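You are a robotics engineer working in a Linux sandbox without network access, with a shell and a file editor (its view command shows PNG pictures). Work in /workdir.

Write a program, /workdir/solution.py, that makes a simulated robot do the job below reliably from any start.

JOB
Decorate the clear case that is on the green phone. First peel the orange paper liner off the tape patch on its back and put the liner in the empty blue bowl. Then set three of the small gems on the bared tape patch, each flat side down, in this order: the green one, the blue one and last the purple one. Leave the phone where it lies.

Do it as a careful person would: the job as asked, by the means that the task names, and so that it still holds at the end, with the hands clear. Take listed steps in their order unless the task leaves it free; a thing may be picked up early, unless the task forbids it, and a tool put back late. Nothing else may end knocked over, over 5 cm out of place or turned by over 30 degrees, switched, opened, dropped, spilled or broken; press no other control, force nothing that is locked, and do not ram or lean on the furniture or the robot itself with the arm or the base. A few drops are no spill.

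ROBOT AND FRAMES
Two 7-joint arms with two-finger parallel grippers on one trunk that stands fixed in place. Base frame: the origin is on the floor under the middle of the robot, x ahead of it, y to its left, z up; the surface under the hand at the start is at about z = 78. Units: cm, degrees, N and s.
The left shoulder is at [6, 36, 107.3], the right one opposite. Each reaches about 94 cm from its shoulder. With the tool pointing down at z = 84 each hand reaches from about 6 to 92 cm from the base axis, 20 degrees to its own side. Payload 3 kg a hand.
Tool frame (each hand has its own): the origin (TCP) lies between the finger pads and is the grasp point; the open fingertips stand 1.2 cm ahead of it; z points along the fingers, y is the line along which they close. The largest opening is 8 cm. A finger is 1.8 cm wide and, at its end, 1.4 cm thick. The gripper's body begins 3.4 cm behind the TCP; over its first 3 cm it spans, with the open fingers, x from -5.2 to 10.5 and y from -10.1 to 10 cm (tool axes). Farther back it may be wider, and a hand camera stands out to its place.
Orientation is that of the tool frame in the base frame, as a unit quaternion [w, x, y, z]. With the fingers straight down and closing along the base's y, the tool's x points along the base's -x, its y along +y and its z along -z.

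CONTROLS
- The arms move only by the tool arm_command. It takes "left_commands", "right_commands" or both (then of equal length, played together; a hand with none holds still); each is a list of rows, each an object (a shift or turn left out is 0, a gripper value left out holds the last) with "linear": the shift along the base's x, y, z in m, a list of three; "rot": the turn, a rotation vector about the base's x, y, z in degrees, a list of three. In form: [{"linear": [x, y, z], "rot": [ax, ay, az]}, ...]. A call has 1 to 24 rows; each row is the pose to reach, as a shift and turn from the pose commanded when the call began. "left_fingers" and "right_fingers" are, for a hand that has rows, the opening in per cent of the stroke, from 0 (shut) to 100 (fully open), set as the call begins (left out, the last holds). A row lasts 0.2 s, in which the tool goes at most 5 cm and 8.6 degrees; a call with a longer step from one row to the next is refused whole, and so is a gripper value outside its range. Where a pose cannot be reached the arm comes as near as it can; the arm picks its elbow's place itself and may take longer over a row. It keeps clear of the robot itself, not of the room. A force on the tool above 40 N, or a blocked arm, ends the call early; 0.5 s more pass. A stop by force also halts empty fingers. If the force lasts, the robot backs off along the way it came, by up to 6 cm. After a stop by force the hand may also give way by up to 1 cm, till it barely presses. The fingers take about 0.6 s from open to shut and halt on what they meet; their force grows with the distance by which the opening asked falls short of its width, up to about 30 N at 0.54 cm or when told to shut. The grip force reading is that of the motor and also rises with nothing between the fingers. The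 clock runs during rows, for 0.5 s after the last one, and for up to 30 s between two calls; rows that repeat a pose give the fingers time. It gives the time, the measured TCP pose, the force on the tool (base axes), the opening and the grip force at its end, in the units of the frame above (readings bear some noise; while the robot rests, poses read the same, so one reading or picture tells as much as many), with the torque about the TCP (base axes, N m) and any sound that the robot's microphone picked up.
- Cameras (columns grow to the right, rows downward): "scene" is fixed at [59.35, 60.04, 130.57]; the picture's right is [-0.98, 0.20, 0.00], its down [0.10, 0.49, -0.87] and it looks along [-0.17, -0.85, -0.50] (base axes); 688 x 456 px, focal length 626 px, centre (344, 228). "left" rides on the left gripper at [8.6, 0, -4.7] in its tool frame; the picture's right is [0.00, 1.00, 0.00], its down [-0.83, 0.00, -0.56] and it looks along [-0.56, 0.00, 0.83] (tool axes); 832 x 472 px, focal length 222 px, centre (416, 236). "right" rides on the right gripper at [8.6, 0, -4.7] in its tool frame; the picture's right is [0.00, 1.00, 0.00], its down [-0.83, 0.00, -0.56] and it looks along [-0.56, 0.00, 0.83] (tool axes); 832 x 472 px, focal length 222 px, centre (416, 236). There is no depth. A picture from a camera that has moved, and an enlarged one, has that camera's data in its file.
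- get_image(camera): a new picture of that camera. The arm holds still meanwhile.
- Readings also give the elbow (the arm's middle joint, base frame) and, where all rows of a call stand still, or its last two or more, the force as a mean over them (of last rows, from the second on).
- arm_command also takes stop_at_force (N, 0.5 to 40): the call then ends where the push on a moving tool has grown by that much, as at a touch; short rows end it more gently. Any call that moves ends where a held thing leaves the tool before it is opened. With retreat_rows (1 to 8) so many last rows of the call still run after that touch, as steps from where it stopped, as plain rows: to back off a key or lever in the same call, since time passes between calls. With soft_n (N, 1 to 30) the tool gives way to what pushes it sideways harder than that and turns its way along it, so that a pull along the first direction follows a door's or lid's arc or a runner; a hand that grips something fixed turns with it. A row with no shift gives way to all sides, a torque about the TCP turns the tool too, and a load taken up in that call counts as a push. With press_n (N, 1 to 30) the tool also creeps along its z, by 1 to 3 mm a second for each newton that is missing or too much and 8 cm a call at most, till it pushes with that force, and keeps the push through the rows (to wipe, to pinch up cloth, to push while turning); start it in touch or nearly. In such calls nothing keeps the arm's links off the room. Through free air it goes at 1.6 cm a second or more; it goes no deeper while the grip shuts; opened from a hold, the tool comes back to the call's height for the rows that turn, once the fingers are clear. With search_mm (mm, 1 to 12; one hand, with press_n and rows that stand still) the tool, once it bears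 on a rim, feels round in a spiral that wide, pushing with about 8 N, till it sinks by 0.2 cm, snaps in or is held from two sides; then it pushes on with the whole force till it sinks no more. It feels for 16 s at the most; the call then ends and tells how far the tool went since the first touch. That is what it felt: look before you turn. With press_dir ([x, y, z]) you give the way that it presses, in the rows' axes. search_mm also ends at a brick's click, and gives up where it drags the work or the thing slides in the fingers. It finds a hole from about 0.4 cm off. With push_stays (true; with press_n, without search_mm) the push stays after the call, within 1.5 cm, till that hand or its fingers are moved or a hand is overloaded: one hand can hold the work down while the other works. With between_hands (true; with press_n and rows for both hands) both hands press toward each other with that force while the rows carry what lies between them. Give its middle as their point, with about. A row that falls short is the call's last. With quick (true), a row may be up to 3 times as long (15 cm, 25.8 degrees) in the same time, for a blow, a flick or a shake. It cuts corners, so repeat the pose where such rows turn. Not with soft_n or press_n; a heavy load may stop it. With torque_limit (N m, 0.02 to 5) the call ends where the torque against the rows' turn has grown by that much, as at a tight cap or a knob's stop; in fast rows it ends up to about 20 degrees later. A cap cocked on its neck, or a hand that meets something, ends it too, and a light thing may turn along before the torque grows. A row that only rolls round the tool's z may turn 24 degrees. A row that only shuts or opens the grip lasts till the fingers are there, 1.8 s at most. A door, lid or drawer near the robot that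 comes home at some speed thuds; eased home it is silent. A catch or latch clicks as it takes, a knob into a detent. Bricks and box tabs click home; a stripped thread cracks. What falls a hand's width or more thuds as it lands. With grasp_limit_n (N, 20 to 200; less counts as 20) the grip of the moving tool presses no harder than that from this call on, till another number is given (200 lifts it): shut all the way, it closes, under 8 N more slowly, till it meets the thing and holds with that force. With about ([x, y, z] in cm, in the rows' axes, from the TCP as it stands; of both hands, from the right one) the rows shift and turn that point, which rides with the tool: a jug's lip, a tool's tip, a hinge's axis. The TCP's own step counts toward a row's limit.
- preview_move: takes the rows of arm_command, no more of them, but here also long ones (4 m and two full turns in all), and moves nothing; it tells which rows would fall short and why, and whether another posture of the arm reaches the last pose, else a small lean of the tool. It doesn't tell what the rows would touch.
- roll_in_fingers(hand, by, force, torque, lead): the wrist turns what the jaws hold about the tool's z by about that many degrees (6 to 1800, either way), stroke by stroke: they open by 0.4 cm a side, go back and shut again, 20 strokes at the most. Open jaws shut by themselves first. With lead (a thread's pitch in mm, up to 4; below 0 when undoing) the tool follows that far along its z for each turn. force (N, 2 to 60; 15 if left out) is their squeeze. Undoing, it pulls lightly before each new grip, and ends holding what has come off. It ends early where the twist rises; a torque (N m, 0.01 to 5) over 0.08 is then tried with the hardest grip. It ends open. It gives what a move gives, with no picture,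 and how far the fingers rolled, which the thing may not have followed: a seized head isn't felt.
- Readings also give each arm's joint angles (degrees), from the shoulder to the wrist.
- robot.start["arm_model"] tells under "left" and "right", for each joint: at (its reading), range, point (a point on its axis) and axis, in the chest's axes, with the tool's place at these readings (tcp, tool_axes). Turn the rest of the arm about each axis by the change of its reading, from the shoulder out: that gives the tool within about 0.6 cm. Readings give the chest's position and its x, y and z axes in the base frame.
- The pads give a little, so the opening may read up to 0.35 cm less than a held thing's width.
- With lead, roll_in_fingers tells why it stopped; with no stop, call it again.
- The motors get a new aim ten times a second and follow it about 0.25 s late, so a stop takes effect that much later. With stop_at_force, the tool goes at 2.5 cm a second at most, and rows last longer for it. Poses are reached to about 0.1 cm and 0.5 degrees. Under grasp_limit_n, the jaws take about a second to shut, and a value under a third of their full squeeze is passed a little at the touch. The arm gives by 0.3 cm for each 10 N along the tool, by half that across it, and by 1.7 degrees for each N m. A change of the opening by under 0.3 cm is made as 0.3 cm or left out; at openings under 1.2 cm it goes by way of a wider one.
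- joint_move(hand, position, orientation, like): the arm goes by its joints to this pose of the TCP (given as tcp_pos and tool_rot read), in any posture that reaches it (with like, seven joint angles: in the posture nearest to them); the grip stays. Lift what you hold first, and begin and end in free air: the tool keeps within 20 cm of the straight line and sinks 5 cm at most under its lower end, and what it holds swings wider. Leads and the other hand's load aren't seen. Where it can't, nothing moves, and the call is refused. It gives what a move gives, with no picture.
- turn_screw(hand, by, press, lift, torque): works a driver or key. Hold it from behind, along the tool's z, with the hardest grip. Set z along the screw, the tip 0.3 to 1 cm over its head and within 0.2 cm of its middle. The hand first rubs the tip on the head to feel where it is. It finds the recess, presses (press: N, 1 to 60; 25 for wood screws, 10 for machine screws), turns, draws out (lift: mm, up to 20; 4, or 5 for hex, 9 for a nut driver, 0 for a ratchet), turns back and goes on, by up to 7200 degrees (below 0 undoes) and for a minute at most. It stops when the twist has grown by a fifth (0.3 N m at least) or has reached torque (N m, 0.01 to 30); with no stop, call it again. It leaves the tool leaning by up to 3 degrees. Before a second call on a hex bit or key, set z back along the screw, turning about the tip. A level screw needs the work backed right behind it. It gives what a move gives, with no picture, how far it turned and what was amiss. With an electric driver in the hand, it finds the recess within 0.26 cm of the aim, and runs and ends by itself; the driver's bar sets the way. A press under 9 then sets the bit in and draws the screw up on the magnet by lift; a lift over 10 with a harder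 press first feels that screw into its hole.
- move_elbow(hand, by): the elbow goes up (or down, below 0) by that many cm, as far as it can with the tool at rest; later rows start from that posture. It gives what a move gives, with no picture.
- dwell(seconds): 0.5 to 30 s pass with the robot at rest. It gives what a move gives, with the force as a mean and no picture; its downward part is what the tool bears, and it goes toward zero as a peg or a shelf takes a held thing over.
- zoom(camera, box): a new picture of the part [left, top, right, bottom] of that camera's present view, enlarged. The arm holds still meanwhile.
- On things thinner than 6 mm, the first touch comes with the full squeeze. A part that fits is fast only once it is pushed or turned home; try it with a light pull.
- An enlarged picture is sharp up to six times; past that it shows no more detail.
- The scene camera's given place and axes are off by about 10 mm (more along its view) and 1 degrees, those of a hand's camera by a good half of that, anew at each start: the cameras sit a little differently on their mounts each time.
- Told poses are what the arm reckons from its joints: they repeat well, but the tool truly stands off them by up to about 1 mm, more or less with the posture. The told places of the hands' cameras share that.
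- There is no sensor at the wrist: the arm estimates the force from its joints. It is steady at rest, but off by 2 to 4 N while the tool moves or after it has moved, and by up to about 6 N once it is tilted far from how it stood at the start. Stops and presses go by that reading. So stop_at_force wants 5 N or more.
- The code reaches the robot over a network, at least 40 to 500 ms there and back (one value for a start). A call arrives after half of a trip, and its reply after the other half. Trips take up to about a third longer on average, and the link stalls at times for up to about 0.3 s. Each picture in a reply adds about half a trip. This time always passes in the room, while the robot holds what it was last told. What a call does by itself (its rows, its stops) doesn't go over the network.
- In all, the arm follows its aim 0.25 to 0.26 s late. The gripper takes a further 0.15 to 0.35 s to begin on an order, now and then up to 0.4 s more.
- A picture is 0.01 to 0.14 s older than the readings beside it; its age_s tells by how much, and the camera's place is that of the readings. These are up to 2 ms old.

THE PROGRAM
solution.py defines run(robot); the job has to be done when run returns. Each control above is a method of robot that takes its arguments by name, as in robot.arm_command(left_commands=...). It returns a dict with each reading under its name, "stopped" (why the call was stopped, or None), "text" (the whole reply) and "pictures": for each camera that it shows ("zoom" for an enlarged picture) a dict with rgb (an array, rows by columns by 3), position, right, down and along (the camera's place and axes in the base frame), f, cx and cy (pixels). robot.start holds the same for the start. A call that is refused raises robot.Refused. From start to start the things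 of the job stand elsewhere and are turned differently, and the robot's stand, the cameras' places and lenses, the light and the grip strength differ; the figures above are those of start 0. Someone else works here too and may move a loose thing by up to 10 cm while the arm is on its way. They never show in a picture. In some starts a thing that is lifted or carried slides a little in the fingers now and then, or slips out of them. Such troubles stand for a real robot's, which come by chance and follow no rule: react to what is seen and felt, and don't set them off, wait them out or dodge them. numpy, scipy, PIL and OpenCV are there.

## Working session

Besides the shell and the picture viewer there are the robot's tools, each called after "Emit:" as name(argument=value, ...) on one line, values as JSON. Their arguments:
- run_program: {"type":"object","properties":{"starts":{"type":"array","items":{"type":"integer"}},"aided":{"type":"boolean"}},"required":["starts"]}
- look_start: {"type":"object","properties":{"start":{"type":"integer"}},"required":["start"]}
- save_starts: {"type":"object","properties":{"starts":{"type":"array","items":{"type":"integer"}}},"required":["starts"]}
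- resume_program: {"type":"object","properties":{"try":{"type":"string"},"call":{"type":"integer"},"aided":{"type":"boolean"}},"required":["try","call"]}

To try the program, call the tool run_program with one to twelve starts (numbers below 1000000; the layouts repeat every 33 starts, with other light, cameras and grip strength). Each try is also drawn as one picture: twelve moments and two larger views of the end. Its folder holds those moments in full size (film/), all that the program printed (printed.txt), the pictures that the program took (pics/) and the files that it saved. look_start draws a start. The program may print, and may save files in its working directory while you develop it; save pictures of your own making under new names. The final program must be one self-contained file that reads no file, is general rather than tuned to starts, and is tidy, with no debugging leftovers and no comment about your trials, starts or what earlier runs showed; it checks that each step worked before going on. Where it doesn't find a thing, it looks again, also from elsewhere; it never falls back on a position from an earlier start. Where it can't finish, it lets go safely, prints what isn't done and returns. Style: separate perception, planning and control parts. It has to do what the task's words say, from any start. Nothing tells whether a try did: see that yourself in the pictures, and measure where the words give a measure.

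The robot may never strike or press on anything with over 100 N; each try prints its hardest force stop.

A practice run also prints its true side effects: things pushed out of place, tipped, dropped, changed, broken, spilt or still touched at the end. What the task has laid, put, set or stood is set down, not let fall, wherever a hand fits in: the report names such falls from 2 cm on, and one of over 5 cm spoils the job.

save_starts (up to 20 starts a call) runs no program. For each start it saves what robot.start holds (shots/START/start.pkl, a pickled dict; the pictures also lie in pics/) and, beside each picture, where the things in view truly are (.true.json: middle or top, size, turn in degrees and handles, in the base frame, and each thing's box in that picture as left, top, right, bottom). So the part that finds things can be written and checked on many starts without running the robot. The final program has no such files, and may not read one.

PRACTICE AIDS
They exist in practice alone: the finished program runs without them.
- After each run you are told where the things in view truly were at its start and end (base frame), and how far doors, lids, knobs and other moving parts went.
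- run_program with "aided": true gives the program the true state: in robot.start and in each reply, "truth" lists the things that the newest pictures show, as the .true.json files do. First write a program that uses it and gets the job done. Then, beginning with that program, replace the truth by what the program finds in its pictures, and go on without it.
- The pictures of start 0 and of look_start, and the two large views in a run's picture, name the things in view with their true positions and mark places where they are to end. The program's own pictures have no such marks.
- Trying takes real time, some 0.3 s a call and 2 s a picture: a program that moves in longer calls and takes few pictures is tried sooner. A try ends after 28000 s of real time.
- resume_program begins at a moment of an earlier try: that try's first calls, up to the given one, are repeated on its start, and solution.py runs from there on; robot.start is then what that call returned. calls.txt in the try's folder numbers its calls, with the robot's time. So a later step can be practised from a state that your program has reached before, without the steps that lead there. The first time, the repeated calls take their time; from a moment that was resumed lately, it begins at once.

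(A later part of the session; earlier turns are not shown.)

```bash
cd /workdir && ls && wc -l src/*.py && cat src/p1_head.py src/p2_perc.py
```

```text
__pycache__
build.sh
pics
runs
shots
solution.py
src
start0
tmp
   54 src/dev.py
   48 src/p1_head.py
  290 src/p2_perc.py
  164 src/p3_plan.py
  139 src/p4_ctrl.py
  373 src/p5_job.py
 1068 total
"""Peel the liner off the phone case, put it in the blue bowl and set three gems on the tape.

Lengths are in cm, angles in degrees and forces in N, all in the robot's base frame.
The parts are: perception (pictures to places), planning (places to hand poses),
control (hand poses to robot calls) and the job, which strings them together.
"""
from dataclasses import dataclass, replace

import cv2
import numpy as np
from scipy.optimize import least_squares
from scipy.spatial.transform import Rotation

TABLE_Z = 78.0
CASE_Z = TABLE_Z + 1.0
PHONE_LENGTH, PHONE_WIDTH = 15.2, 7.5
GREEN_LENGTH, GREEN_WIDTH = 14.8, 7.2  # of the phone's back, within the case's rim
LINER_LENGTH, LINER_WIDTH = 10.5, 5.1
BOWL_RADIUS, BOWL_RIM_Z = 6.6, TABLE_Z + 5.9
GEM_WIDTH = 1.55
GEM_ORDER = ("green", "blue", "purple")

SHOULDERS = {"left": np.array([6.0, 36.0]), "right": np.array([6.0, -36.0])}
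SHOULDER_Z = 107.3
FINGERTIP = 1.25  # how far the fingertips stand ahead of the TCP


class Trouble(Exception):
    """A step did not work; the message says which."""


def direction(angle):
    return np.array([np.cos(np.radians(angle)), np.sin(np.radians(angle))])


def heading(vector):
    return float(np.degrees(np.arctan2(vector[1], vector[0])))


def distance(a, b):
    return float(np.linalg.norm(np.asarray(a)[:2] - np.asarray(b)[:2]))


def nearest_turn(angle, reference, period):
    """The angle, changed by whole periods to lie nearest to the reference."""
    return angle - period * round((angle - reference) / period)


# ---------------------------------------------------------------------------------------------
# Perception
# ---------------------------------------------------------------------------------------------

# Lowest hue, highest hue, least saturation and least value, on OpenCV's scales.
COLOURS = {
    "liner": (10, 24, 170, 50),
    "phone": (10, 50, 28, 70),
    "leaf": (30, 50, 110, 40),
    "bowl": (88, 102, 40, 35),
    "green": (60, 87, 60, 30),
    "blue": (100, 116, 110, 35),
    "purple": (124, 152, 60, 30),
    "anything": (0, 180, 70, 50),
}


@dataclass
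class Patch:
    """A flat region: its convex outline and the smallest rectangle round it."""
    outline: np.ndarray
    area: float
    centre: np.ndarray
    length: float
    width: float
    angle: float

    @classmethod
    def around(cls, outline, area):
        centre, (a, b), angle = cv2.minAreaRect(outline.astype(np.float32))
        angle = nearest_turn(angle if a >= b else angle + 90, 0, 180)
        return cls(outline, area, np.array(centre), max(a, b), min(a, b), angle)

    def turned_like(self, angle):
        """The same rectangle, with its long axis pointing the way that is nearer to the angle."""
        return replace(self, angle=nearest_turn(self.angle, angle, 180))

    def local(self, points):
        """Points as distances along and across the rectangle, from its centre."""
        axes = np.array([direction(self.angle), direction(self.angle + 90)])
        return (np.asarray(points) - self.centre) @ axes.T

    def point(self, along, across=0.0):
        return self.centre + along * direction(self.angle) + across * direction(self.angle + 90)


class View:
    """A white-balanced picture with its camera. `mount` corrects the camera's told pose."""

    def __init__(self, picture, mount=(0.0,) * 6):
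        rgb = picture["rgb"].astype(np.float32)
        high, low = rgb.max(axis=2), rgb.min(axis=2)
        grey = (high > 70) & (high < 245) & (high - low < 0.25 * high)
        white = np.median(rgb[grey], axis=0) if grey.any() else np.full(3, 170.0)
        self.rgb = np.clip(rgb * (170 / white), 0, 255).astype(np.uint8)
        self.told_position = np.array(picture["position"], float)
        self.told_axes = np.array([picture[k] for k in ("right", "down", "along")], float)
        self.lens = np.array([[picture["f"], 0, picture["cx"] - 0.5],
                              [0, picture["f"], picture["cy"] - 0.5], [0, 0, 1]])
        self.mount = np.array(mount)

    @property
    def position(self):
        return self.told_position + self.mount[:3] @ self.told_axes

    def homography(self, z):
        """Maps (x, y, 1) on the level plane at height z to pixels."""
        axes = Rotation.from_rotvec(self.mount[3:], degrees=True).as_matrix() @ self.told_axes
        origin = axes @ ([0, 0, z] - self.position)
        return self.lens @ np.column_stack([axes[:, 0], axes[:, 1], origin])

    def to_pixels(self, points, z):
        return transform(self.homography(z), points)

    def to_plane(self, pixels, z):
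        return transform(np.linalg.inv(self.homography(z)), pixels)


class Plan:
    """A square of a view, redrawn as seen from above on the level plane at height z."""

    def __init__(self, view, z, centre, half, cell):
        self.cell = cell
        self.origin = np.asarray(centre[:2], float) - half
        size = int(2 * half / cell)
        grid = np.array([[cell, 0, self.origin[0]], [0, cell, self.origin[1]], [0, 0, 1]])
        warp = view.homography(z) @ grid
        flags = cv2.INTER_LINEAR | cv2.WARP_INVERSE_MAP
        self.rgb = cv2.warpPerspective(view.rgb, warp, (size, size), flags=flags)
        steps = np.arange(size)
        ahead = warp[2, 0] * steps + warp[2, 1] * steps[:, None] + warp[2, 2] > 1
        frame = np.ones(view.rgb.shape[:2], np.uint8)
        self.seen = (cv2.warpPerspective(frame, warp, (size, size), flags=flags) > 0) & ahead
        self.hsv = cv2.cvtColor(self.rgb, cv2.COLOR_RGB2HSV)

    def mask(self, colour):
        low, high, saturation, value = COLOURS[colour]
        return (cv2.inRange(self.hsv, (low, saturation, value), (high, 255, 255)) > 0) & self.seen

    def points(self, mask):
        return self.origin + self.cell * np.argwhere(mask)[:, ::-1]

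    def patches(self, mask, least_area, bridge=0.0, prune=0.0):
        """Regions of the mask, after closing gaps under `bridge` and removing parts under `prune`."""
        image = mask.astype(np.uint8)
        for size, operation in ((bridge, cv2.MORPH_CLOSE), (prune, cv2.MORPH_OPEN)):
            cells = 2 * int(size / self.cell / 2) + 1
            disc = cv2.getStructuringElement(cv2.MORPH_ELLIPSE, (cells, cells))
            image = cv2.morphologyEx(image, operation, disc)
        contours, _ = cv2.findContours(image, cv2.RETR_EXTERNAL, cv2.CHAIN_APPROX_NONE)
        areas = [cv2.contourArea(contour) * self.cell ** 2 for contour in contours]
        return [Patch.around(self.origin + self.cell * cv2.convexHull(contour)[:, 0], area)
                for contour, area in zip(contours, areas) if area >= least_area]

    def share(self, mask, points):
        """The share of the points that lie on the mask."""
        cells = np.round((points - self.origin) / self.cell).astype(int)
        inside = ((cells >= 0) & (cells < len(mask))).all(axis=1)
        return mask[cells[inside, 1], cells[inside, 0]].sum() / len(points)


def transform(matrix, points):
    mapped = np.asarray(points, float) @ matrix[:, :2].T + matrix[:, 2]
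    return mapped[..., :2] / mapped[..., 2:]


def ring(centre, radius, count=36):
    return centre + radius * direction(np.arange(count) * 360 / count).T


def wide_plan(view, z):
    """A coarse plan of all of the table that the arms reach."""
    return Plan(view, z, (55, 3), 56, 0.125)


def clear_sight(view, place):
    """Whether the place lies within the arms' reach and is not seen at a grazing angle."""
    return (min(distance(place, shoulder) for shoulder in SHOULDERS.values()) < 86
            and distance(place, view.position) < 2.4 * (view.position[2] - TABLE_Z))


def find_phone(view):
    """The green phone, the only thing of its size in these colours that is partly leaf green."""
    plan = wide_plan(view, CASE_Z)
    green = plan.mask("phone") & (plan.hsv[..., 0] >= 30)
    for patch in plan.patches(plan.mask("phone"), 60, bridge=0.4, prune=1.5):
        border = np.array([patch.point(a * (patch.length / 2 - 0.7), b * (patch.width / 2 - 0.7))
                           for a in np.linspace(-1, 1, 9) for b in (-1, 1)])
        if (abs(patch.length - PHONE_LENGTH) < 2.0 and abs(patch.width - PHONE_WIDTH) < 1.5
                and plan.share(green, border) > 0.3):
            return patch
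    return None


def find_phone_end(view, phone):
    """The phone as told by its near end and its sides, where the fingers hide the rest of it."""
    plan = Plan(view, CASE_Z, phone.centre, 13, 0.05)
    patches = plan.patches(plan.mask("leaf"), 6, bridge=0.3, prune=0.3)
    if not patches:
        return None
    outline = max(patches, key=lambda patch: patch.area).outline
    angle = min(phone.angle + np.arange(-20, 20, 0.25), key=lambda a: np.ptp(outline @ direction(a + 90)))
    along, across = outline @ direction(angle), outline @ direction(angle + 90)
    end = along.min() * direction(angle) + (across.min() + across.max()) / 2 * direction(angle + 90)
    if abs(np.ptp(across) - GREEN_WIDTH) > 0.5 or not plan.share(plan.seen, ring(end, 0.5)) > 0.9:
        return None
    return replace(phone, centre=end + GREEN_LENGTH / 2 * direction(angle), angle=float(angle))


def find_flat_liner(view, phone):
    """The liner where it lies flat and wholly in view on the case, with its four corners."""
    plan = Plan(view, CASE_Z, phone.centre, 12, 0.03)
    redness = cv2.GaussianBlur(plan.rgb[..., 0].astype(np.float32) - plan.rgb[..., 1], (0, 0), 1.5)
    core = plan.mask("liner")
    if not core.any():
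        return None
    mask = (redness > 0.35 * np.median(redness[core])) & plan.seen
    for patch in plan.patches(mask, 0.75 * LINER_LENGTH * LINER_WIDTH, prune=0.5):
        if (abs(patch.length - LINER_LENGTH) < 1.3 and abs(patch.width - LINER_WIDTH) < 0.8
                and patch.area > 0.92 * patch.length * patch.width):
            edge = mask & ~cv2.erode(mask.astype(np.uint8), np.ones((3, 3), np.uint8)).astype(bool)
            corners = fit_corners(patch.turned_like(phone.angle), plan.points(edge))
            if corners is not None:
                return Patch.around(corners, patch.area).turned_like(phone.angle), corners
    return None


def fit_corners(patch, edge):
    """Where straight lines through the edge points along the four sides of the patch meet."""
    local, half = patch.local(edge), np.array([patch.length, patch.width]) / 2
    lines = []
    for axis, sign in ((0, 1), (1, 1), (0, -1), (1, -1)):
        on_side = ((np.abs(local[:, axis] - sign * half[axis]) < 0.5)
                   & (np.abs(local[:, 1 - axis]) < half[1 - axis] - 0.6))
        if on_side.sum() < 30:
            return None
        dx, dy, x, y = cv2.fitLine(edge[on_side].astype(np.float32), cv2.DIST_HUBER, 0, 0.01, 0.01)[:, 0]
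        lines.append(np.cross([x, y, 1.0], [x + dx, y + dy, 1.0]))
    corners = np.cross(lines, np.roll(lines, -1, axis=0))
    return corners[:, :2] / corners[:, 2:]


def find_bowl(view):
    """The centre of the blue bowl's rim: the largest circle within its outline."""
    plan = wide_plan(view, BOWL_RIM_Z)
    for patch in plan.patches(plan.mask("bowl"), 60, bridge=0.6, prune=0.4):
        filled = np.zeros(plan.seen.shape, np.uint8)
        cv2.fillConvexPoly(filled, np.round((patch.outline - plan.origin) / plan.cell).astype(np.int32), 1)
        depth = cv2.distanceTransform(filled, cv2.DIST_L2, 5) * plan.cell
        centre = plan.points(depth > depth.max() - 0.1).mean(axis=0)
        if (abs(depth.max() - BOWL_RADIUS) < 0.9 and patch.length < 3 * BOWL_RADIUS
                and plan.share(plan.seen, ring(centre, BOWL_RADIUS + 0.3)) > 0.9):
            return centre
    return None


def find_gems(view, colour, z=TABLE_Z):
    """Centres of the lone gems of this colour that lie on the plane at height z."""
    z += 0.08
    plan = wide_plan(view, z)
    centres = []
    for rough in plan.patches(plan.mask(colour), 0.4, bridge=0.4):
        if rough.length > 3.5 or not clear_sight(view, rough.centre):
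            continue
        close = Plan(view, z, rough.centre, 2.5, 0.025)
        mask = close.mask(colour)
        patches = close.patches(mask, 0.5, bridge=0.3, prune=0.1)
        if not patches:
            continue
        gem = max(patches, key=lambda patch: patch.area)
        slack = 0.25 + distance(gem.centre, view.position) / 100
        around = ring(gem.centre, gem.length / 2 + 0.4)
        bluish = (close.hsv[..., 0] > 55) & close.mask("anything")
        if (abs(gem.width - GEM_WIDTH) < slack + 0.1 and gem.length < GEM_WIDTH + 2 * slack
                and close.share(close.seen & ~bluish, around) > 0.7):
            moments = cv2.moments((gem.outline - gem.centre).astype(np.float32))
            centres.append(gem.centre + np.array([moments["m10"], moments["m01"]]) / moments["m00"])
    return centres


def gem_shows_at(view, colour, place, z):
    """Whether there is a gem of this colour at the place, as between a hand's fingertips."""
    plan = Plan(view, z + 0.25, place, 0.8, 0.04)
    return plan.mask(colour).mean() > 0.15


def find_loose_liner(view):
    """The liner wherever it lies outside the bowl, flat or bent."""
    plan = wide_plan(view, TABLE_Z + 0.7)
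    for patch in plan.patches(plan.mask("liner") & (plan.hsv[..., 0] < 23), 14, bridge=0.4, prune=0.6):
        if 5 < patch.length < 14 and patch.width < 8 and clear_sight(view, patch.centre):
            return patch
    return None


def liner_lies_in(view, bowl):
    """Whether a view from above the bowl shows the liner within the rim."""
    plan = Plan(view, BOWL_RIM_Z, bowl, BOWL_RADIUS, 0.05)
    inside = np.linalg.norm(plan.points(plan.mask("liner")) - bowl, axis=1) < BOWL_RADIUS - 0.5
    return inside.sum() * plan.cell ** 2 > 6


def find_clutter(view, gem, z):
    """Points of other coloured things that lie round a gem."""
    plan = Plan(view, z + 0.4, gem, 6, 0.1)
    mask = cv2.morphologyEx(plan.mask("anything").astype(np.uint8), cv2.MORPH_OPEN, np.ones((3, 3), np.uint8))
    points = plan.points(mask > 0)
    return points[np.linalg.norm(points - gem, axis=1) > 1.4]


def fit_mount(sightings, z):
    """The camera correction that makes views of the same points agree, and the error in pixels.

    `sightings` holds (view, pixels) pairs; the points lie on the plane at height z.
    """
    spread = np.array([0.5, 0.5, 0.5, 0.6, 0.6, 0.6])

    def misfit(values):
        errors = []
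        for view, pixels in sightings:
            view.mount = values[:6]
            errors.append((view.to_pixels(values[6:].reshape(-1, 2), z) - pixels).ravel())
        return np.concatenate(errors + [0.6 * values[:6] / spread])

    first_view, first_pixels = sightings[0]
    guess = np.concatenate([np.zeros(6), first_view.to_plane(first_pixels, z).ravel()])
    fit = least_squares(misfit, guess)
    return fit.x[:6], float(np.sqrt(np.mean(fit.fun[:-6] ** 2)))
```

```bash
cd /workdir && cat src/p3_plan.py src/p4_ctrl.py
```

```text
# ---------------------------------------------------------------------------------------------
# Planning
# ---------------------------------------------------------------------------------------------

TRAVEL_Z = BOWL_RIM_Z + 5.0  # fingertip heights
SIGHTING_HEIGHT = 6.5
CARRY_Z = TABLE_Z + 2.4
UPRIGHT_REACH = 78.5  # farther from its shoulder, a hand has to lean outward
WRIST_REACH = 70.4
WRIST_BEHIND, WRIST_ASIDE = 22.0, 8.8  # from the fingertips, along and across the fingers
MOST_LEAN = 24
GEM_SPACING = 2.9
GEM_OPENING = 2.7
LINER_OPENING = LINER_WIDTH + 1.0


@dataclass(frozen=True)
class Pose:
    """Where the middle of the fingertips is, with the fingers pointing down.

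    At yaw 0 the camera looks along +x. A positive lean swings the fingertips away from it.
    """
    x: float
    y: float
    z: float
    yaw: float
    lean: float = 0.0

    @property
    def place(self):
        return np.array([self.x, self.y])

    @property
    def rotation(self):
        return Rotation.from_euler("ZY", [self.yaw, 180 - self.lean], degrees=True)

    @property
    def tcp(self):
        return np.array([self.x, self.y, self.z]) - self.rotation.apply([0, 0, FINGERTIP])

    def at(self, place):
        return replace(self, x=float(place[0]), y=float(place[1]))

    def level(self, z):
        return replace(self, z=float(z))


PARKED = {"left": Pose(44, 48, 102, -30), "right": Pose(44, -48, 102, 30)}
VANTAGE_POINTS = (
    ("left", Pose(33, 13, 103, 0)), ("left", Pose(56, 20, 100, 0)),
    ("right", Pose(31, -12, 103, 0)), ("right", Pose(58, -10, 100, 0)),
    ("left", Pose(40, 38, 100, -10)), ("left", Pose(42, 22, 98, -140)), ("left", Pose(66, 30, 96, -60)),
    ("right", Pose(40, -30, 100, 0)), ("right", Pose(42, -6, 98, 150)), ("right", Pose(70, -8, 96, 70)),
)

# Boxes of the hand above the fingers: x range and half width in tool axes, and underside above the TCP.
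HAND_BOXES = (((-2.3, 2.3), 10.1, 3.4), ((-5.2, -2.3), 2.2, 4.4),
              ((2.3, 7.0), 2.2, 5.4), ((7.0, 10.6), 2.2, 4.6))


def interpolate(poses, step, turn=7.0):
    """Poses along straight lines through the given ones, at most `step` and `turn` apart."""
    path = []
    for start, goal in zip(poses, poses[1:]):
        a, b = (np.array([p.x, p.y, p.z, p.yaw, p.lean]) for p in (start, goal))
        count = np.ceil(max(np.linalg.norm((b - a)[:3]) / step, np.linalg.norm((b - a)[3:]) / turn, 1))
        path += [Pose(*(a + (b - a) * (k + 1) / count)) for k in range(int(count))]
    return path


def outward(side, place):
    return heading(np.asarray(place) - SHOULDERS[side])


def overreach(side, pose):
    """How much farther from its shoulder the wrist would have to go than it can."""
    fingers = pose.rotation.apply([0, 0, 1])
    offset = np.array([pose.x, pose.y, pose.z]) - WRIST_BEHIND * fingers - [*SHOULDERS[side], SHOULDER_Z]
    along = offset @ fingers
    return float(np.hypot(np.linalg.norm(offset - along * fingers) - WRIST_ASIDE, along)) - WRIST_REACH


def reaching(side, place, z, yaw=None, lean=0.0):
    """A pose over the place that leans outward, beyond `lean`, as far as the arm's length demands."""
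    yaw = outward(side, place) if yaw is None else yaw
    pose = Pose(float(place[0]), float(place[1]), float(z), float(yaw), float(lean))
    way = np.sign(np.cos(np.radians(yaw - outward(side, place)))) or 1.0
    while overreach(side, pose) > 0 and way * pose.lean < MOST_LEAN:
        pose = replace(pose, lean=pose.lean + way)
    return pose


def around_gem(pose, gem):
    """The pose that has the gem between the fingertips: at their lower edge, if they lean."""
    return pose.at(gem + 0.75 * np.tanh(pose.lean / 11) * direction(pose.yaw))


def choose_side(*places):
    """The arm for which all these places lie most easily between too near and too far."""
    def strain(side):
        reaches = np.array([distance(place, SHOULDERS[side]) for place in places])
        return (np.abs(reaches - 55).mean() + 6 * np.maximum(0, reaches - UPRIGHT_REACH).sum()
                + 12 * np.maximum(0, 34 - reaches).sum())
    return min(SHOULDERS, key=strain)


def bowl_clearance(pose, bowl):
    """The least distance between the underside of the hand and the bowl's rim."""
    points = [(x, y, -height) for (back, front), half, height in HAND_BOXES
              for x in np.linspace(back, front, 15) for y in np.linspace(-half, half, 21)]
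    points = pose.tcp + pose.rotation.apply(points)
    beside = np.abs(np.linalg.norm(points[:, :2] - bowl, axis=1) - BOWL_RADIUS)
    return float(np.maximum(beside - 0.3, points[:, 2] - BOWL_RIM_Z).min())


def finger_clearance(pose, clutter):
    """The least distance between the opened fingers and things that lie about."""
    if not len(clutter):
        return np.inf
    local = np.abs((clutter - pose.place) @ np.array([direction(pose.yaw), direction(pose.yaw + 90)]).T)
    return float(np.linalg.norm(np.maximum(local - [0.9, GEM_OPENING / 2 + 1.4], 0), axis=1).min())


def gem_grips(side, gem, z, bowl, clutter, tried):
    """Poses for taking a gem, the best first: clear of the bowl and clutter, upright, and untried."""
    rated = []
    for turn in np.arange(-100, 200, 10) * (1 if side == "right" else -1):
        for lean in (0, 5, 10, 15, 20):
            pose = around_gem(reaching(side, gem, z, outward(side, gem) + turn, lean), gem)
            clearance = bowl_clearance(pose, bowl)
            if clearance > 0.15 and overreach(side, pose) < 1.2:
                cost = (abs(turn) / 60 + 0.3 * abs(pose.lean) + 20 * max(0.0, 0.6 - clearance)
                        + 5 * max(0.0, overreach(side, pose))
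                        + 4 * max(0.0, 1.5 - finger_clearance(pose, clutter))
                        + sum(abs(nearest_turn(pose.yaw - yaw, 0, 180)) < 25 for yaw in tried))
                rated.append((cost, pose))
    return [pose for _, pose in sorted(rated, key=lambda entry: entry[0])]


def way_round(start, goal, bowl):
    """Places to pass so that low fingers keep clear of the bowl between start and goal."""
    radius = BOWL_RADIUS + 5.5
    length = distance(start, goal)
    along = direction(heading(goal - start))
    across = np.array([-along[1], along[0]])
    ahead, aside = (bowl - start) @ along, (bowl - start) @ across
    away = -1.0 if aside > 0 else 1.0
    arc = [(ahead + radius * np.sin(a), aside + away * radius * np.cos(a))
           for a in np.radians(np.arange(-75, 76, 15))]
    return [start + s * along + d * across for s, d in arc if 0 < s < length and d * away > 0]


def free_slot(tape, taken):
    """The next place in a row along the tape that leaves room for the fingers."""
    slots = [tape.point(along) for along in np.arange(-GEM_SPACING, LINER_LENGTH / 2 - 1.4, 0.1)]
    return max(slots, key=lambda slot: min([distance(slot, gem) for gem in taken] + [GEM_SPACING - 0.05]))


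def peel_path(side, grip):
    """Up and over the liner, so that it rolls off the tape without dragging the phone."""
    return [reaching(side, grip.place + forward * direction(grip.yaw), grip.z + up, grip.yaw)
            for forward, up in ((0, 1), (1, 2.5), (3, 4.5), (5, 7), (7, 10), (8, 13))]


# ---------------------------------------------------------------------------------------------
# Control
# ---------------------------------------------------------------------------------------------

ROWS_PER_CALL = 24
FULL_OPENING = 8.0


class Hand:
    """One arm with its gripper and camera."""

    def __init__(self, robot, side):
        self.robot, self.side = robot, side
        self.reading = robot.start
        self.mount = np.zeros(6)
        self.yaw_hint = 0.0
        self.asked_opening = FULL_OPENING
        self.load = None

    def read(self, name):
        return self.reading[f"{self.side}_{name}"]

    @property
    def rotation(self):
        w, x, y, z = self.read("tool_rot")
        return Rotation.from_quat([x, y, z, w])

    @property
    def pose(self):
        axes = self.rotation.as_matrix()
        yaw = nearest_turn(heading(axes[:, 1]) - 90, self.yaw_hint, 360)
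        lean = np.degrees(np.arcsin(axes[:2, 2] @ direction(yaw)))
        return Pose(*(self.read("tcp_pos") + FINGERTIP * axes[:, 2]), yaw, lean)

    @property
    def feels_gem(self):
        return self.read("grasp_force") > 1.0 and self.read("finger_gap") < GEM_WIDTH + 0.2

    @property
    def feels_liner(self):
        return self.asked_opening == 0 and self.read("finger_gap") > 0.07

    def look(self):
        return View(self.robot.get_image(camera=self.side)["pictures"][self.side], self.mount)

    def row(self, pose):
        return {"linear": ((pose.tcp - self.read("tcp_pos")) / 100).tolist(),
                "rot": (pose.rotation * self.rotation.inv()).as_rotvec(degrees=True).tolist()}

    def command(self, rows, opening=None, **options):
        options[f"{self.side}_commands"] = rows
        if opening is not None:
            self.asked_opening = opening
            options["grasp_limit_n"] = 20 if opening == 0 else 200  # a limit makes other openings inexact
            options[f"{self.side}_fingers"] = 100 * opening / FULL_OPENING
        self.reading = self.robot.arm_command(**options)
        return not self.reading["stopped"]

    def can_reach(self, *waypoints):
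        """Whether the arm could follow these poses from where it stands."""
        rows = [self.row(pose) for pose in interpolate([self.pose, *waypoints], step=20, turn=45)]
        return "fall short" not in self.robot.preview_move(**{f"{self.side}_commands": rows})["text"]

    def follow(self, *waypoints, step=4.0, **options):
        """Moves along straight lines; False if something stopped the hand."""
        path = interpolate([self.pose, *waypoints], step)
        for first in range(0, len(path), ROWS_PER_CALL):
            part = path[first:first + ROWS_PER_CALL]
            self.yaw_hint = (part[0].yaw + part[-1].yaw) / 2
            if not self.command([self.row(pose) for pose in part], **options):
                return False
        return True

    def move(self, *waypoints, tolerance=0.7, **options):
        """Moves through free air and makes sure that the hand got there."""
        if not self.follow(*waypoints, **options):
            raise Trouble(f"the {self.side} hand was stopped: {self.reading['stopped']}")
        if np.linalg.norm(waypoints[-1].tcp - self.read("tcp_pos")) > tolerance:
            raise Trouble(f"the {self.side} hand fell short of its goal")

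    def travel(self, goal, **options):
        """Goes up, across above everything on the table, and down."""
        here = self.pose
        self.move(here.level(max(here.z, TRAVEL_Z)), goal.level(max(goal.z, TRAVEL_Z)), goal, **options)

    def rise(self, goal):
        """Lifts the fingertips to an exact height; a pressing arm gives up its push before it moves."""
        for _ in range(5):
            self.follow(goal, step=0.1)
            if self.pose.z > goal.z - 0.07:
                return
        raise Trouble("the fingers did not come off the surface")

    def rest(self, rows=4, **options):
        self.command([{"linear": [0.0, 0.0, 0.0]}] * rows, **options)

    def set_opening(self, opening, **options):
        self.rest(opening=opening, **options)

    def release(self, opening):
        self.set_opening(opening)
        self.load = None

    def touch_down(self, over, surface):
        """Lowers the fingertips till they bear lightly; gives the pose in which they do."""
        if self.follow(over.level(surface + 0.9), step=0.5, stop_at_force=8):
            if self.follow(over.level(surface - 0.9), step=0.05, stop_at_force=5):
                raise Trouble("the fingers met no surface")
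        self.rest(press_n=4)
        return over.level(self.pose.z)

    def close_gently(self, start, end):
        """Slides the fingertips together over a surface, in the least steps that the jaws make."""
        for opening in np.arange(start - 0.32, end - 0.01, -0.32):
            self.rest(press_n=7)
            self.set_opening(opening)

    def shut(self):
        """Shuts the jaws just above a surface; a little higher if the fingertips bind on it."""
        for _ in range(3):
            if self.command([{"linear": [0.0, 0.0, 0.0]}] * 7, opening=0.0):
                return
            self.rise(self.pose.level(self.pose.z + 0.15))

    def spring_fingers(self, opening):
        """Sets the jaws a little narrower than a gem, so that they can be pushed over its rim.

        The jaws squeeze hard on anything wider than the opening asked, which shoots a domed gem
        out. They leave out very small changes, so asking for slightly more keeps them springy.
        """
        for allowance in (0.13, 0.09):
            self.set_opening(opening + 0.65)
            self.set_opening(opening)
            self.set_opening(opening + allowance)
            if self.read("finger_gap") < opening + 0.15:
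                return
        raise Trouble("the jaws did not keep their opening")
```

```bash
cd /workdir && cat src/p5_job.py src/dev.py build.sh
```

```text
# ---------------------------------------------------------------------------------------------
# The job
# ---------------------------------------------------------------------------------------------

ATTEMPTS = 10


class Job:
    """The steps of the job, with what the hands' cameras have last shown."""

    def __init__(self, robot):
        self.robot = robot
        self.hands = {side: Hand(robot, side) for side in SHOULDERS}
        self.places = {}       # "bowl" and the gems' colours
        self.ranges = {}       # from how far each of them was seen
        self.phone = None
        self.tape_offset = 0.0  # of the tape's centre from the phone's, along the phone
        self.on_tape = {}
        self.tried_yaws = []
        self.attempt = 0

    # ----- looking -----

    def note(self, name, place, view):
        """Keeps the closest sighting of a thing, or a newer one if the thing has moved."""
        seen_from = np.linalg.norm(view.position - [*place, TABLE_Z])
        if (name not in self.places or seen_from < self.ranges[name] + 5
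                or distance(place, self.places[name]) > 0.04 * seen_from):
            self.places[name], self.ranges[name] = place, seen_from

    def look(self, hand):
        view = hand.look()
        if self.phone is None:
            self.phone = find_phone(view)
        bowl = find_bowl(view)
        if bowl is not None:
            self.note("bowl", bowl, view)
        for colour in GEM_ORDER:
            gem = self.see_gem(view, colour)
            if gem is not None:
                self.note(colour, gem, view)
        return view

    def on_phone(self, place):
        return bool((np.abs(self.phone.local(place)) < [PHONE_LENGTH / 2, PHONE_WIDTH / 2]).all())

    def see_gem(self, view, colour):
        """The gem of this colour that is nearest to the camera, on the table or on the case."""
        gems = find_gems(view, colour)
        if self.phone is not None:
            gems = ([gem for gem in find_gems(view, colour, CASE_Z) if self.on_phone(gem)] or gems)
        return min(gems, key=lambda gem: distance(gem, view.position), default=None)

    def search(self, what, found):
        """Looks from one place after another till `found(view)` gives something."""
        for side, pose in VANTAGE_POINTS:
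            hand = self.take_hand(side)
            hand.travel(pose, tolerance=5, opening=None if hand.load else FULL_OPENING)
            result = found(self.look(hand))
            if result is not None:
                return result
        raise Trouble(f"the {what} was not found")

    def locate(self, name):
        if name not in self.places:
            self.search(name if name == "bowl" else f"{name} gem", lambda view: self.places.get(name))
        return self.places[name]

    def view_phone(self, hand):
        """Looks at the phone from above, searching for it if need be, and gives that view."""
        for back, turn in ((1.5, 0), (6.0, 40), (1.5, 0), (6.0, -40), (1.5, 0)):
            if self.phone is None:
                self.search("phone", lambda view: self.phone)
            place = self.phone.point(-back)
            self.take_hand(hand.side).travel(
                reaching(hand.side, place, CASE_Z + 13, outward(hand.side, place) + turn), tolerance=3)
            view = self.look(hand)
            phone = find_phone(view)
            if phone is not None or turn:
                self.phone = phone
            if phone is not None and distance(phone.centre, place) < back + 3:
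                return view
        raise Trouble("the phone was not seen from above")

    def phone_has_stayed(self, view):
        phone = find_phone_end(view, self.phone)
        return (phone is not None and distance(phone.centre, self.phone.centre) < 0.8
                and abs(phone.angle - self.phone.angle) < 6)

    @property
    def tape(self):
        return replace(self.phone, centre=self.phone.point(self.tape_offset))

    def lies_on_tape(self, gem):
        margin = GEM_WIDTH / 2
        return bool((np.abs(self.tape.local(gem)) < [LINER_LENGTH / 2 - margin, LINER_WIDTH / 2 - margin]).all())

    # ----- the hands -----

    def take_hand(self, side):
        """Gives one hand, after moving the other out of its way."""
        for other in self.hands.values():
            if other.side != side and distance(other.pose.place, PARKED[other.side].place) > 5:
                other.travel(PARKED[other.side], tolerance=5)
        return self.hands[side]

    def check_load(self, hand, name):
        """Makes sure that the liner, or the gem of that colour, is in the fingers."""
        if name == "liner":
            held = hand.feels_liner
        else:
            held = hand.feels_gem or gem_shows_at(hand.look(), name, hand.pose.place, hand.pose.z)
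        had, hand.load = hand.load, name if held else None
        if not held:
            thing = name if name == "liner" else f"{name} gem"
            raise Trouble(f"the {thing} slipped out of the fingers" if had else f"the fingers missed the {thing}")

    def let_go(self):
        """Sets down whatever a hand still holds and lifts both hands clear."""
        for hand in self.hands.values():
            if hand.load:
                hand.follow(hand.pose.level(TABLE_Z - 0.3), step=0.2, stop_at_force=5)
            if hand.asked_opening < GEM_OPENING:
                hand.release(GEM_OPENING)
            if hand.pose.z < TRAVEL_Z:
                hand.follow(hand.pose.level(TRAVEL_Z), step=1.5)

    def persist(self, step, *arguments):
        """Runs a step till it works; each attempt begins by looking afresh."""
        for self.attempt in range(ATTEMPTS):
            try:
                return step(*arguments)
            except (Trouble, self.robot.Refused) as trouble:
                self.let_go()
                if self.attempt == ATTEMPTS - 1:
                    raise Trouble(str(trouble)) from trouble
                print(f"Trying again: {trouble}.")

    # ----- getting ready -----

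    def calibrate(self, side):
        """Finds how a hand's camera truly sits, from several views of the liner's corners."""
        hand = self.take_hand(side)
        hand.set_opening(FULL_OPENING)
        if self.phone is None:
            self.look(hand)
        self.view_phone(hand)
        place = self.phone.point(-2.5)
        sightings = []
        for turn, height in ((-55, 14), (-55, 6), (0, 6), (55, 6), (55, 14)):
            hand.move(reaching(side, place, CASE_Z + height, outward(side, place) + turn), tolerance=3)
            view = hand.look()
            found = find_flat_liner(view, self.phone)
            if found is not None:
                sightings.append((view, view.to_pixels(found[1], CASE_Z)))
        if len(sightings) < 4:
            raise Trouble("the liner was not seen from enough sides")
        mount, error = fit_mount(sightings, CASE_Z)
        if error > 1.5:
            raise Trouble("the views of the liner do not agree")
        hand.mount = mount
        self.places.clear()
        found = find_flat_liner(self.view_phone(hand), self.phone)
        if found is None:
            raise Trouble("the liner was not seen on the phone")
        self.tape_offset = float(self.phone.local(found[0].centre)[0])

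    # ----- the liner -----

    def grip_liner(self, hand, over, surface):
        """Pushes the liner's long edges together till it rucks up, and shuts on the ruck."""
        contact = hand.touch_down(over, surface)
        hand.close_gently(LINER_OPENING, LINER_WIDTH - 1.6)
        lifted = contact.level(contact.z + 0.3)
        grip = lifted.at(lifted.place + 0.8 * direction(lifted.yaw))
        hand.rise(lifted)
        hand.follow(grip.level(hand.pose.z), step=0.3)
        hand.shut()
        self.check_load(hand, "liner")
        return grip

    def keep_phone_in_place(self, hand, grip):
        """Takes back, by the liner, what the pinch has shifted the phone sideways."""
        across = direction(self.phone.angle + 90)
        for _ in range(3):
            phone = find_phone_end(hand.look(), self.phone)
            if phone is None:
                break
            shift = (phone.point(-PHONE_LENGTH / 4) - self.phone.point(-PHONE_LENGTH / 4)) @ across
            if not 0.2 < abs(shift) < LINER_WIDTH / 2:
                break
            grip = grip.at(grip.place - shift * across)
            hand.follow(grip, step=0.2, stop_at_force=12)
        return grip

    def peel_liner(self, hand):
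        inset = (1.5, 2.3, 3.2)[self.attempt % 3] - LINER_LENGTH / 2
        over = reaching(hand.side, self.tape.point(inset), CASE_Z + SIGHTING_HEIGHT, self.tape.angle)
        hand.travel(over, opening=LINER_OPENING)
        view = self.look(hand)
        if not self.phone_has_stayed(view):
            raise Trouble("the phone has moved")
        found = find_flat_liner(view, self.phone)
        liner = self.tape if found is None else found[0]
        over = reaching(hand.side, liner.point(inset), CASE_Z + 2, liner.angle)
        hand.move(over)
        grip = self.keep_phone_in_place(hand, self.grip_liner(hand, over, CASE_Z))
        hand.move(*peel_path(hand.side, grip), step=0.4, tolerance=3)

    def pick_up_liner(self, hand, liner):
        """Takes the liner where it has come to lie loose."""
        hand.set_opening(LINER_OPENING)
        hand.travel(reaching(hand.side, liner.centre, TABLE_Z + 12))
        liner = find_loose_liner(self.look(hand))
        if liner is None:
            raise Trouble("the loose liner was not seen from above")
        liner = liner.turned_like(outward(hand.side, liner.centre))
        over = reaching(hand.side, liner.point(2.0 - liner.length / 2), TRAVEL_Z, liner.angle)
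        hand.move(over, over.level(CASE_Z + 3))
        grip = self.grip_liner(hand, over, TABLE_Z)
        hand.move(grip.level(TRAVEL_Z + 2), step=1.0, tolerance=3)

    def view_bowl(self, hand):
        """Looks into the bowl from above, searching for it if need be; gives the view and its centre."""
        for _ in range(4):
            expected = self.locate("bowl")
            yaw = outward(hand.side, expected)
            over = reaching(hand.side, expected + 2.0 * direction(yaw), BOWL_RIM_Z + 11, yaw)
            self.take_hand(hand.side).travel(over, step=3, tolerance=3)
            view = self.look(hand)
            bowl = find_bowl(view)
            if bowl is None:
                del self.places["bowl"]
            elif distance(bowl, expected) < 3:
                return view, bowl
        raise Trouble("the bowl was not seen from above")

    def lay_liner_in_bowl(self, hand):
        """The liner stands out ahead of the fingers, so they go in behind the bowl's centre."""
        _, bowl = self.view_bowl(hand)
        self.check_load(hand, "liner")
        yaw = outward(hand.side, bowl)
        inside = reaching(hand.side, bowl - 2.5 * direction(yaw), BOWL_RIM_Z - 3.5, yaw)
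        hand.move(inside.level(TRAVEL_Z))
        hand.follow(inside, step=0.5, stop_at_force=6)
        hand.release(1.6)
        hand.set_opening(3.2)
        hand.move(inside.level(TRAVEL_Z), step=1.0)

    def remove_liner(self):
        bowl = self.locate("bowl")
        hand = self.take_hand(choose_side(self.tape.point(-3), self.tape.point(3), bowl))
        if self.attempt and liner_lies_in(*self.view_bowl(hand)):
            return
        liner = find_loose_liner(self.view_phone(hand)) or self.search("liner", find_loose_liner)
        if distance(liner.centre, self.tape.centre) < 3:
            self.peel_liner(self.take_hand(hand.side))
        else:
            hand = self.take_hand(choose_side(liner.centre, bowl))
            self.pick_up_liner(hand, liner)
        self.check_load(hand, "liner")
        self.lay_liner_in_bowl(hand)
        if not liner_lies_in(*self.view_bowl(hand)):
            raise Trouble("the liner is not in the bowl")
        self.view_phone(hand)

    # ----- the gems -----

    def sight_gem(self, hand, colour):
        """Looks at the gem under the hand; gives the view and the gem's place."""
        view = self.look(hand)
        gem = self.see_gem(view, colour)
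        if gem is None:
            del self.places[colour]
            raise Trouble(f"the {colour} gem is not where it was seen")
        self.places[colour] = gem
        return view, gem

    def approach_gem(self, hand, colour):
        """Brings the opened fingers over the gem; gives the pose in which to take it."""
        hand.travel(reaching(hand.side, self.places[colour], TABLE_Z + 13), opening=GEM_OPENING, tolerance=4)
        view, gem = self.sight_gem(hand, colour)
        if distance(gem, hand.pose.place) > 5:
            raise Trouble(f"the {colour} gem has moved")
        surface = CASE_Z if self.on_phone(gem) else TABLE_Z
        clutter = find_clutter(view, gem, surface)
        grips = gem_grips(hand.side, gem, surface, self.places["bowl"], clutter, self.tried_yaws)
        grip = next((g for g in grips[:25] if hand.can_reach(g.level(TRAVEL_Z), g)), None)
        if grip is None:
            raise Trouble(f"the {colour} gem cannot be reached")
        hand.move(grip.level(TRAVEL_Z), grip.level(surface + SIGHTING_HEIGHT))
        _, place = self.sight_gem(hand, colour)
        if distance(place, gem) > 1:
            raise Trouble(f"the {colour} gem has moved")
        return around_gem(grip, place)

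    def take_gem(self, hand, colour, grip):
        """Centres the gem between the fingers, then pushes the springy fingers over its rim."""
        hand.move(grip.level(grip.z + 2))
        contact = hand.touch_down(grip, grip.z)
        self.tried_yaws.append(grip.yaw)
        if contact.z > grip.z + 0.33 + np.sin(np.radians(abs(grip.lean))):
            raise Trouble("the fingers came down on something beside the gem")
        for opening in (GEM_WIDTH + 0.8, GEM_WIDTH + 0.45, GEM_WIDTH + 0.1, GEM_WIDTH + 0.5):
            hand.set_opening(opening)
        hand.rise(contact.level(contact.z + 0.65))
        hand.spring_fingers(GEM_WIDTH - 0.13 - 0.02 * min(len(self.tried_yaws) - 1, 3))
        hand.move(contact.level(contact.z + 0.4), step=0.1)
        hand.follow(contact.level(contact.z - 0.25), step=0.04)
        hand.rest(rows=2)
        hand.move(contact.level(max(CARRY_Z, contact.z + 1.4)), step=0.3)
        self.check_load(hand, colour)

    def carry_gem(self, hand, colour, lean):
        """Carries the gem low over the table to its place above the tape; gives that pose."""
        here = hand.pose
        entry = reaching(hand.side, self.tape.point(-GEM_SPACING), CARRY_Z, self.tape.angle, lean)
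        detour = [here.at(place) for place in way_round(here.place, entry.place, self.places["bowl"])]
        hand.move(*detour, entry, step=2.0)
        self.check_load(hand, colour)
        if not self.phone_has_stayed(hand.look()):
            self.view_phone(hand)
        slot = free_slot(self.tape, self.on_tape.values())
        gripped = around_gem(replace(entry, yaw=self.tape.angle, lean=lean), slot)
        over = reaching(hand.side, gripped.place, CARRY_Z, gripped.yaw, lean)
        hand.move(over, step=2.0)
        self.check_load(hand, colour)
        return over

    def gem_is_set(self, hand, colour):
        """Looks at the tape and notes where the gems lie on it."""
        view = self.view_phone(hand)
        gems = {name: self.see_gem(view, name) for name in GEM_ORDER}
        self.on_tape = {name: gem for name, gem in gems.items() if gem is not None and self.lies_on_tape(gem)}
        return colour in self.on_tape

    def set_gem(self, colour):
        self.locate("bowl")
        gem = self.locate(colour)
        hand = self.take_hand(choose_side(gem, free_slot(self.tape, self.on_tape.values())))
        if self.on_phone(gem) and self.gem_is_set(hand, colour):
            return
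        grip = self.approach_gem(hand, colour)
        self.take_gem(hand, colour, grip)
        contact = hand.touch_down(self.carry_gem(hand, colour, grip.lean), CASE_Z)
        hand.release(GEM_WIDTH + 0.5)
        hand.move(contact.level(contact.z + 1.0), step=0.1)
        if not self.gem_is_set(hand, colour):
            raise Trouble(f"the {colour} gem is not on the tape")
        self.tried_yaws.clear()

    # ----- all of it -----

    def run(self):
        steps = [("put the liner in the bowl", self.remove_liner, ())]
        steps += [(f"set the {colour} gem on the tape", self.set_gem, (colour,)) for colour in GEM_ORDER]
        try:
            for side in self.hands:
                self.persist(self.calibrate, side)
            while steps:
                _, step, arguments = steps[0]
                self.persist(step, *arguments)
                steps.pop(0)
            print("The liner is in the bowl and the three gems are on the tape.")
        except Trouble as trouble:
            print(f"Gave up: {trouble}. Not done: {'; '.join(name for name, _, _ in steps)}.")
        for hand in self.hands.values():
            here = hand.pose
            hand.follow(here.level(max(here.z, TRAVEL_Z)), PARKED[hand.side])


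def run(robot):
    Job(robot).run()


# ---- dev only ----
import pickle as _pk, traceback as _tb
_log = open('log.txt', 'w')
def LOG(*a): print(*a, file=_log, flush=True)
_truth = {'t': []}
def T(name): return [t for t in _truth['t'] if t['name'] == name]
def _look(self):
    r = self.robot.get_image(camera=self.side)
    _truth['t'] = r.get('truth', [])
    return View(r["pictures"][self.side], self.mount)
Hand.look = _look
_cmd = Hand.command
def _command(self, rows, opening=None, **o):
    ok = _cmd(self, rows, opening, **o)
    p = self.pose
    extra = [l[:200] for l in self.reading['text'].split('\n') if not l.startswith(('clock','left_','right_','chest','left joints','right joints','stops so far'))]
    LOG(f"  {self.reading['clock']} {self.side[0]} n{len(rows)} {'' if opening is None else 'op%.2f' % opening} {o or ''} -> {p.x:.2f},{p.y:.2f},{p.z:.2f} y{p.yaw:.0f} l{p.lean:.1f} gap {self.read('finger_gap')} gf {self.read('grasp_force')} F {self.read('wrist_force')}", (self.reading['stopped'] or '')[20:90], extra if not self.reading['stopped'] and extra else '')
    return ok
Hand.command = _command
_fm = fit_mount
def fit_mount(s, z):
    m, e = _fm(s, z); LOG('MOUNT', len(s), m.round(2), round(e, 2)); return m, e
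_fpe = find_phone_end
def find_phone_end(v, ph):
    r = _fpe(v, ph); LOG('END', None if r is None else (r.centre.round(2), round(r.angle, 1)), 'was', ph.centre.round(2), round(ph.angle, 1), [(t['centre'], t['yaw']) for t in T('phone')]); return r
_gsa = gem_shows_at
def gem_shows_at(v, c, p, z):
    r = _gsa(v, c, p, z); LOG('SHOWS', r, round(Plan(v, z + 0.25, p, 0.8, 0.04).mask(c).mean(), 2), [t['centre'] for t in T('flat-back gem') if distance(t['centre'], p) < 6]); return r
def _wrap(name, after=None):
    f = getattr(Job, name)
    def g(self, *a):
        LOG('>', name, [getattr(x, 'side', x) if not isinstance(x, Patch) else 'patch' for x in a])
        try: r = f(self, *a)
        except Trouble as e:
            LOG('TROUBLE in', name, e); raise
        if after: after(self, a, r)
        return r
    setattr(Job, name, g)
def _gem(self, a, r):
    g = r[1]; G = T('flat-back gem')
    if G:
        t = min(G, key=lambda t: distance(t['centre'], g)); e = g - t['centre'][:2]; y = a[0].pose.yaw
        LOG('GEM', a[1], g.round(2), 'err fwd/side', round(e @ direction(y), 2), round(e @ direction(y + 90), 2), 'tilt', t['tilt'])
def _ph(self, a, r):
    for t in T('phone'): LOG('PHONE', t['centre'], t['yaw'], 'seen', self.phone.centre.round(2), round(self.phone.angle, 1), round(self.phone.length, 1), round(self.phone.width, 1), 'off', round(self.tape_offset, 2))
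def _bw(self, a, r):
    for t in T('soaking bowl'): LOG('BOWL', t['centre'], 'seen', r[1].round(2))
    for t in T('orange tape liner'): LOG('LINER', t['centre'], t['own_corners'])
def _set(self, a, r):
    LOG('SET', r, {k: v.round(1).tolist() for k, v in self.on_tape.items()}, [(t['centre'], t['tilt']) for t in T('flat-back gem') if t['centre'][2] > 78.9])
_wrap('sight_gem', _gem); _wrap('view_phone', _ph); _wrap('view_bowl', _bw); _wrap('gem_is_set', _set)
for _n in ('calibrate', 'peel_liner', 'pick_up_liner', 'grip_liner', 'lay_liner_in_bowl', 'search', 'take_gem', 'carry_gem', 'set_gem', 'remove_liner', 'check_load'): _wrap(_n)
#!/bin/bash
# ./build.sh        -> clean solution.py ; ./build.sh dev [extra] -> with logging tail
cd /workdir
cat src/p1_head.py src/p2_perc.py src/p3_plan.py src/p4_ctrl.py src/p5_job.py > solution.py
[ "$1" = dev ] && cat src/dev.py $2 >> solution.py
python3 -m py_compile solution.py
```

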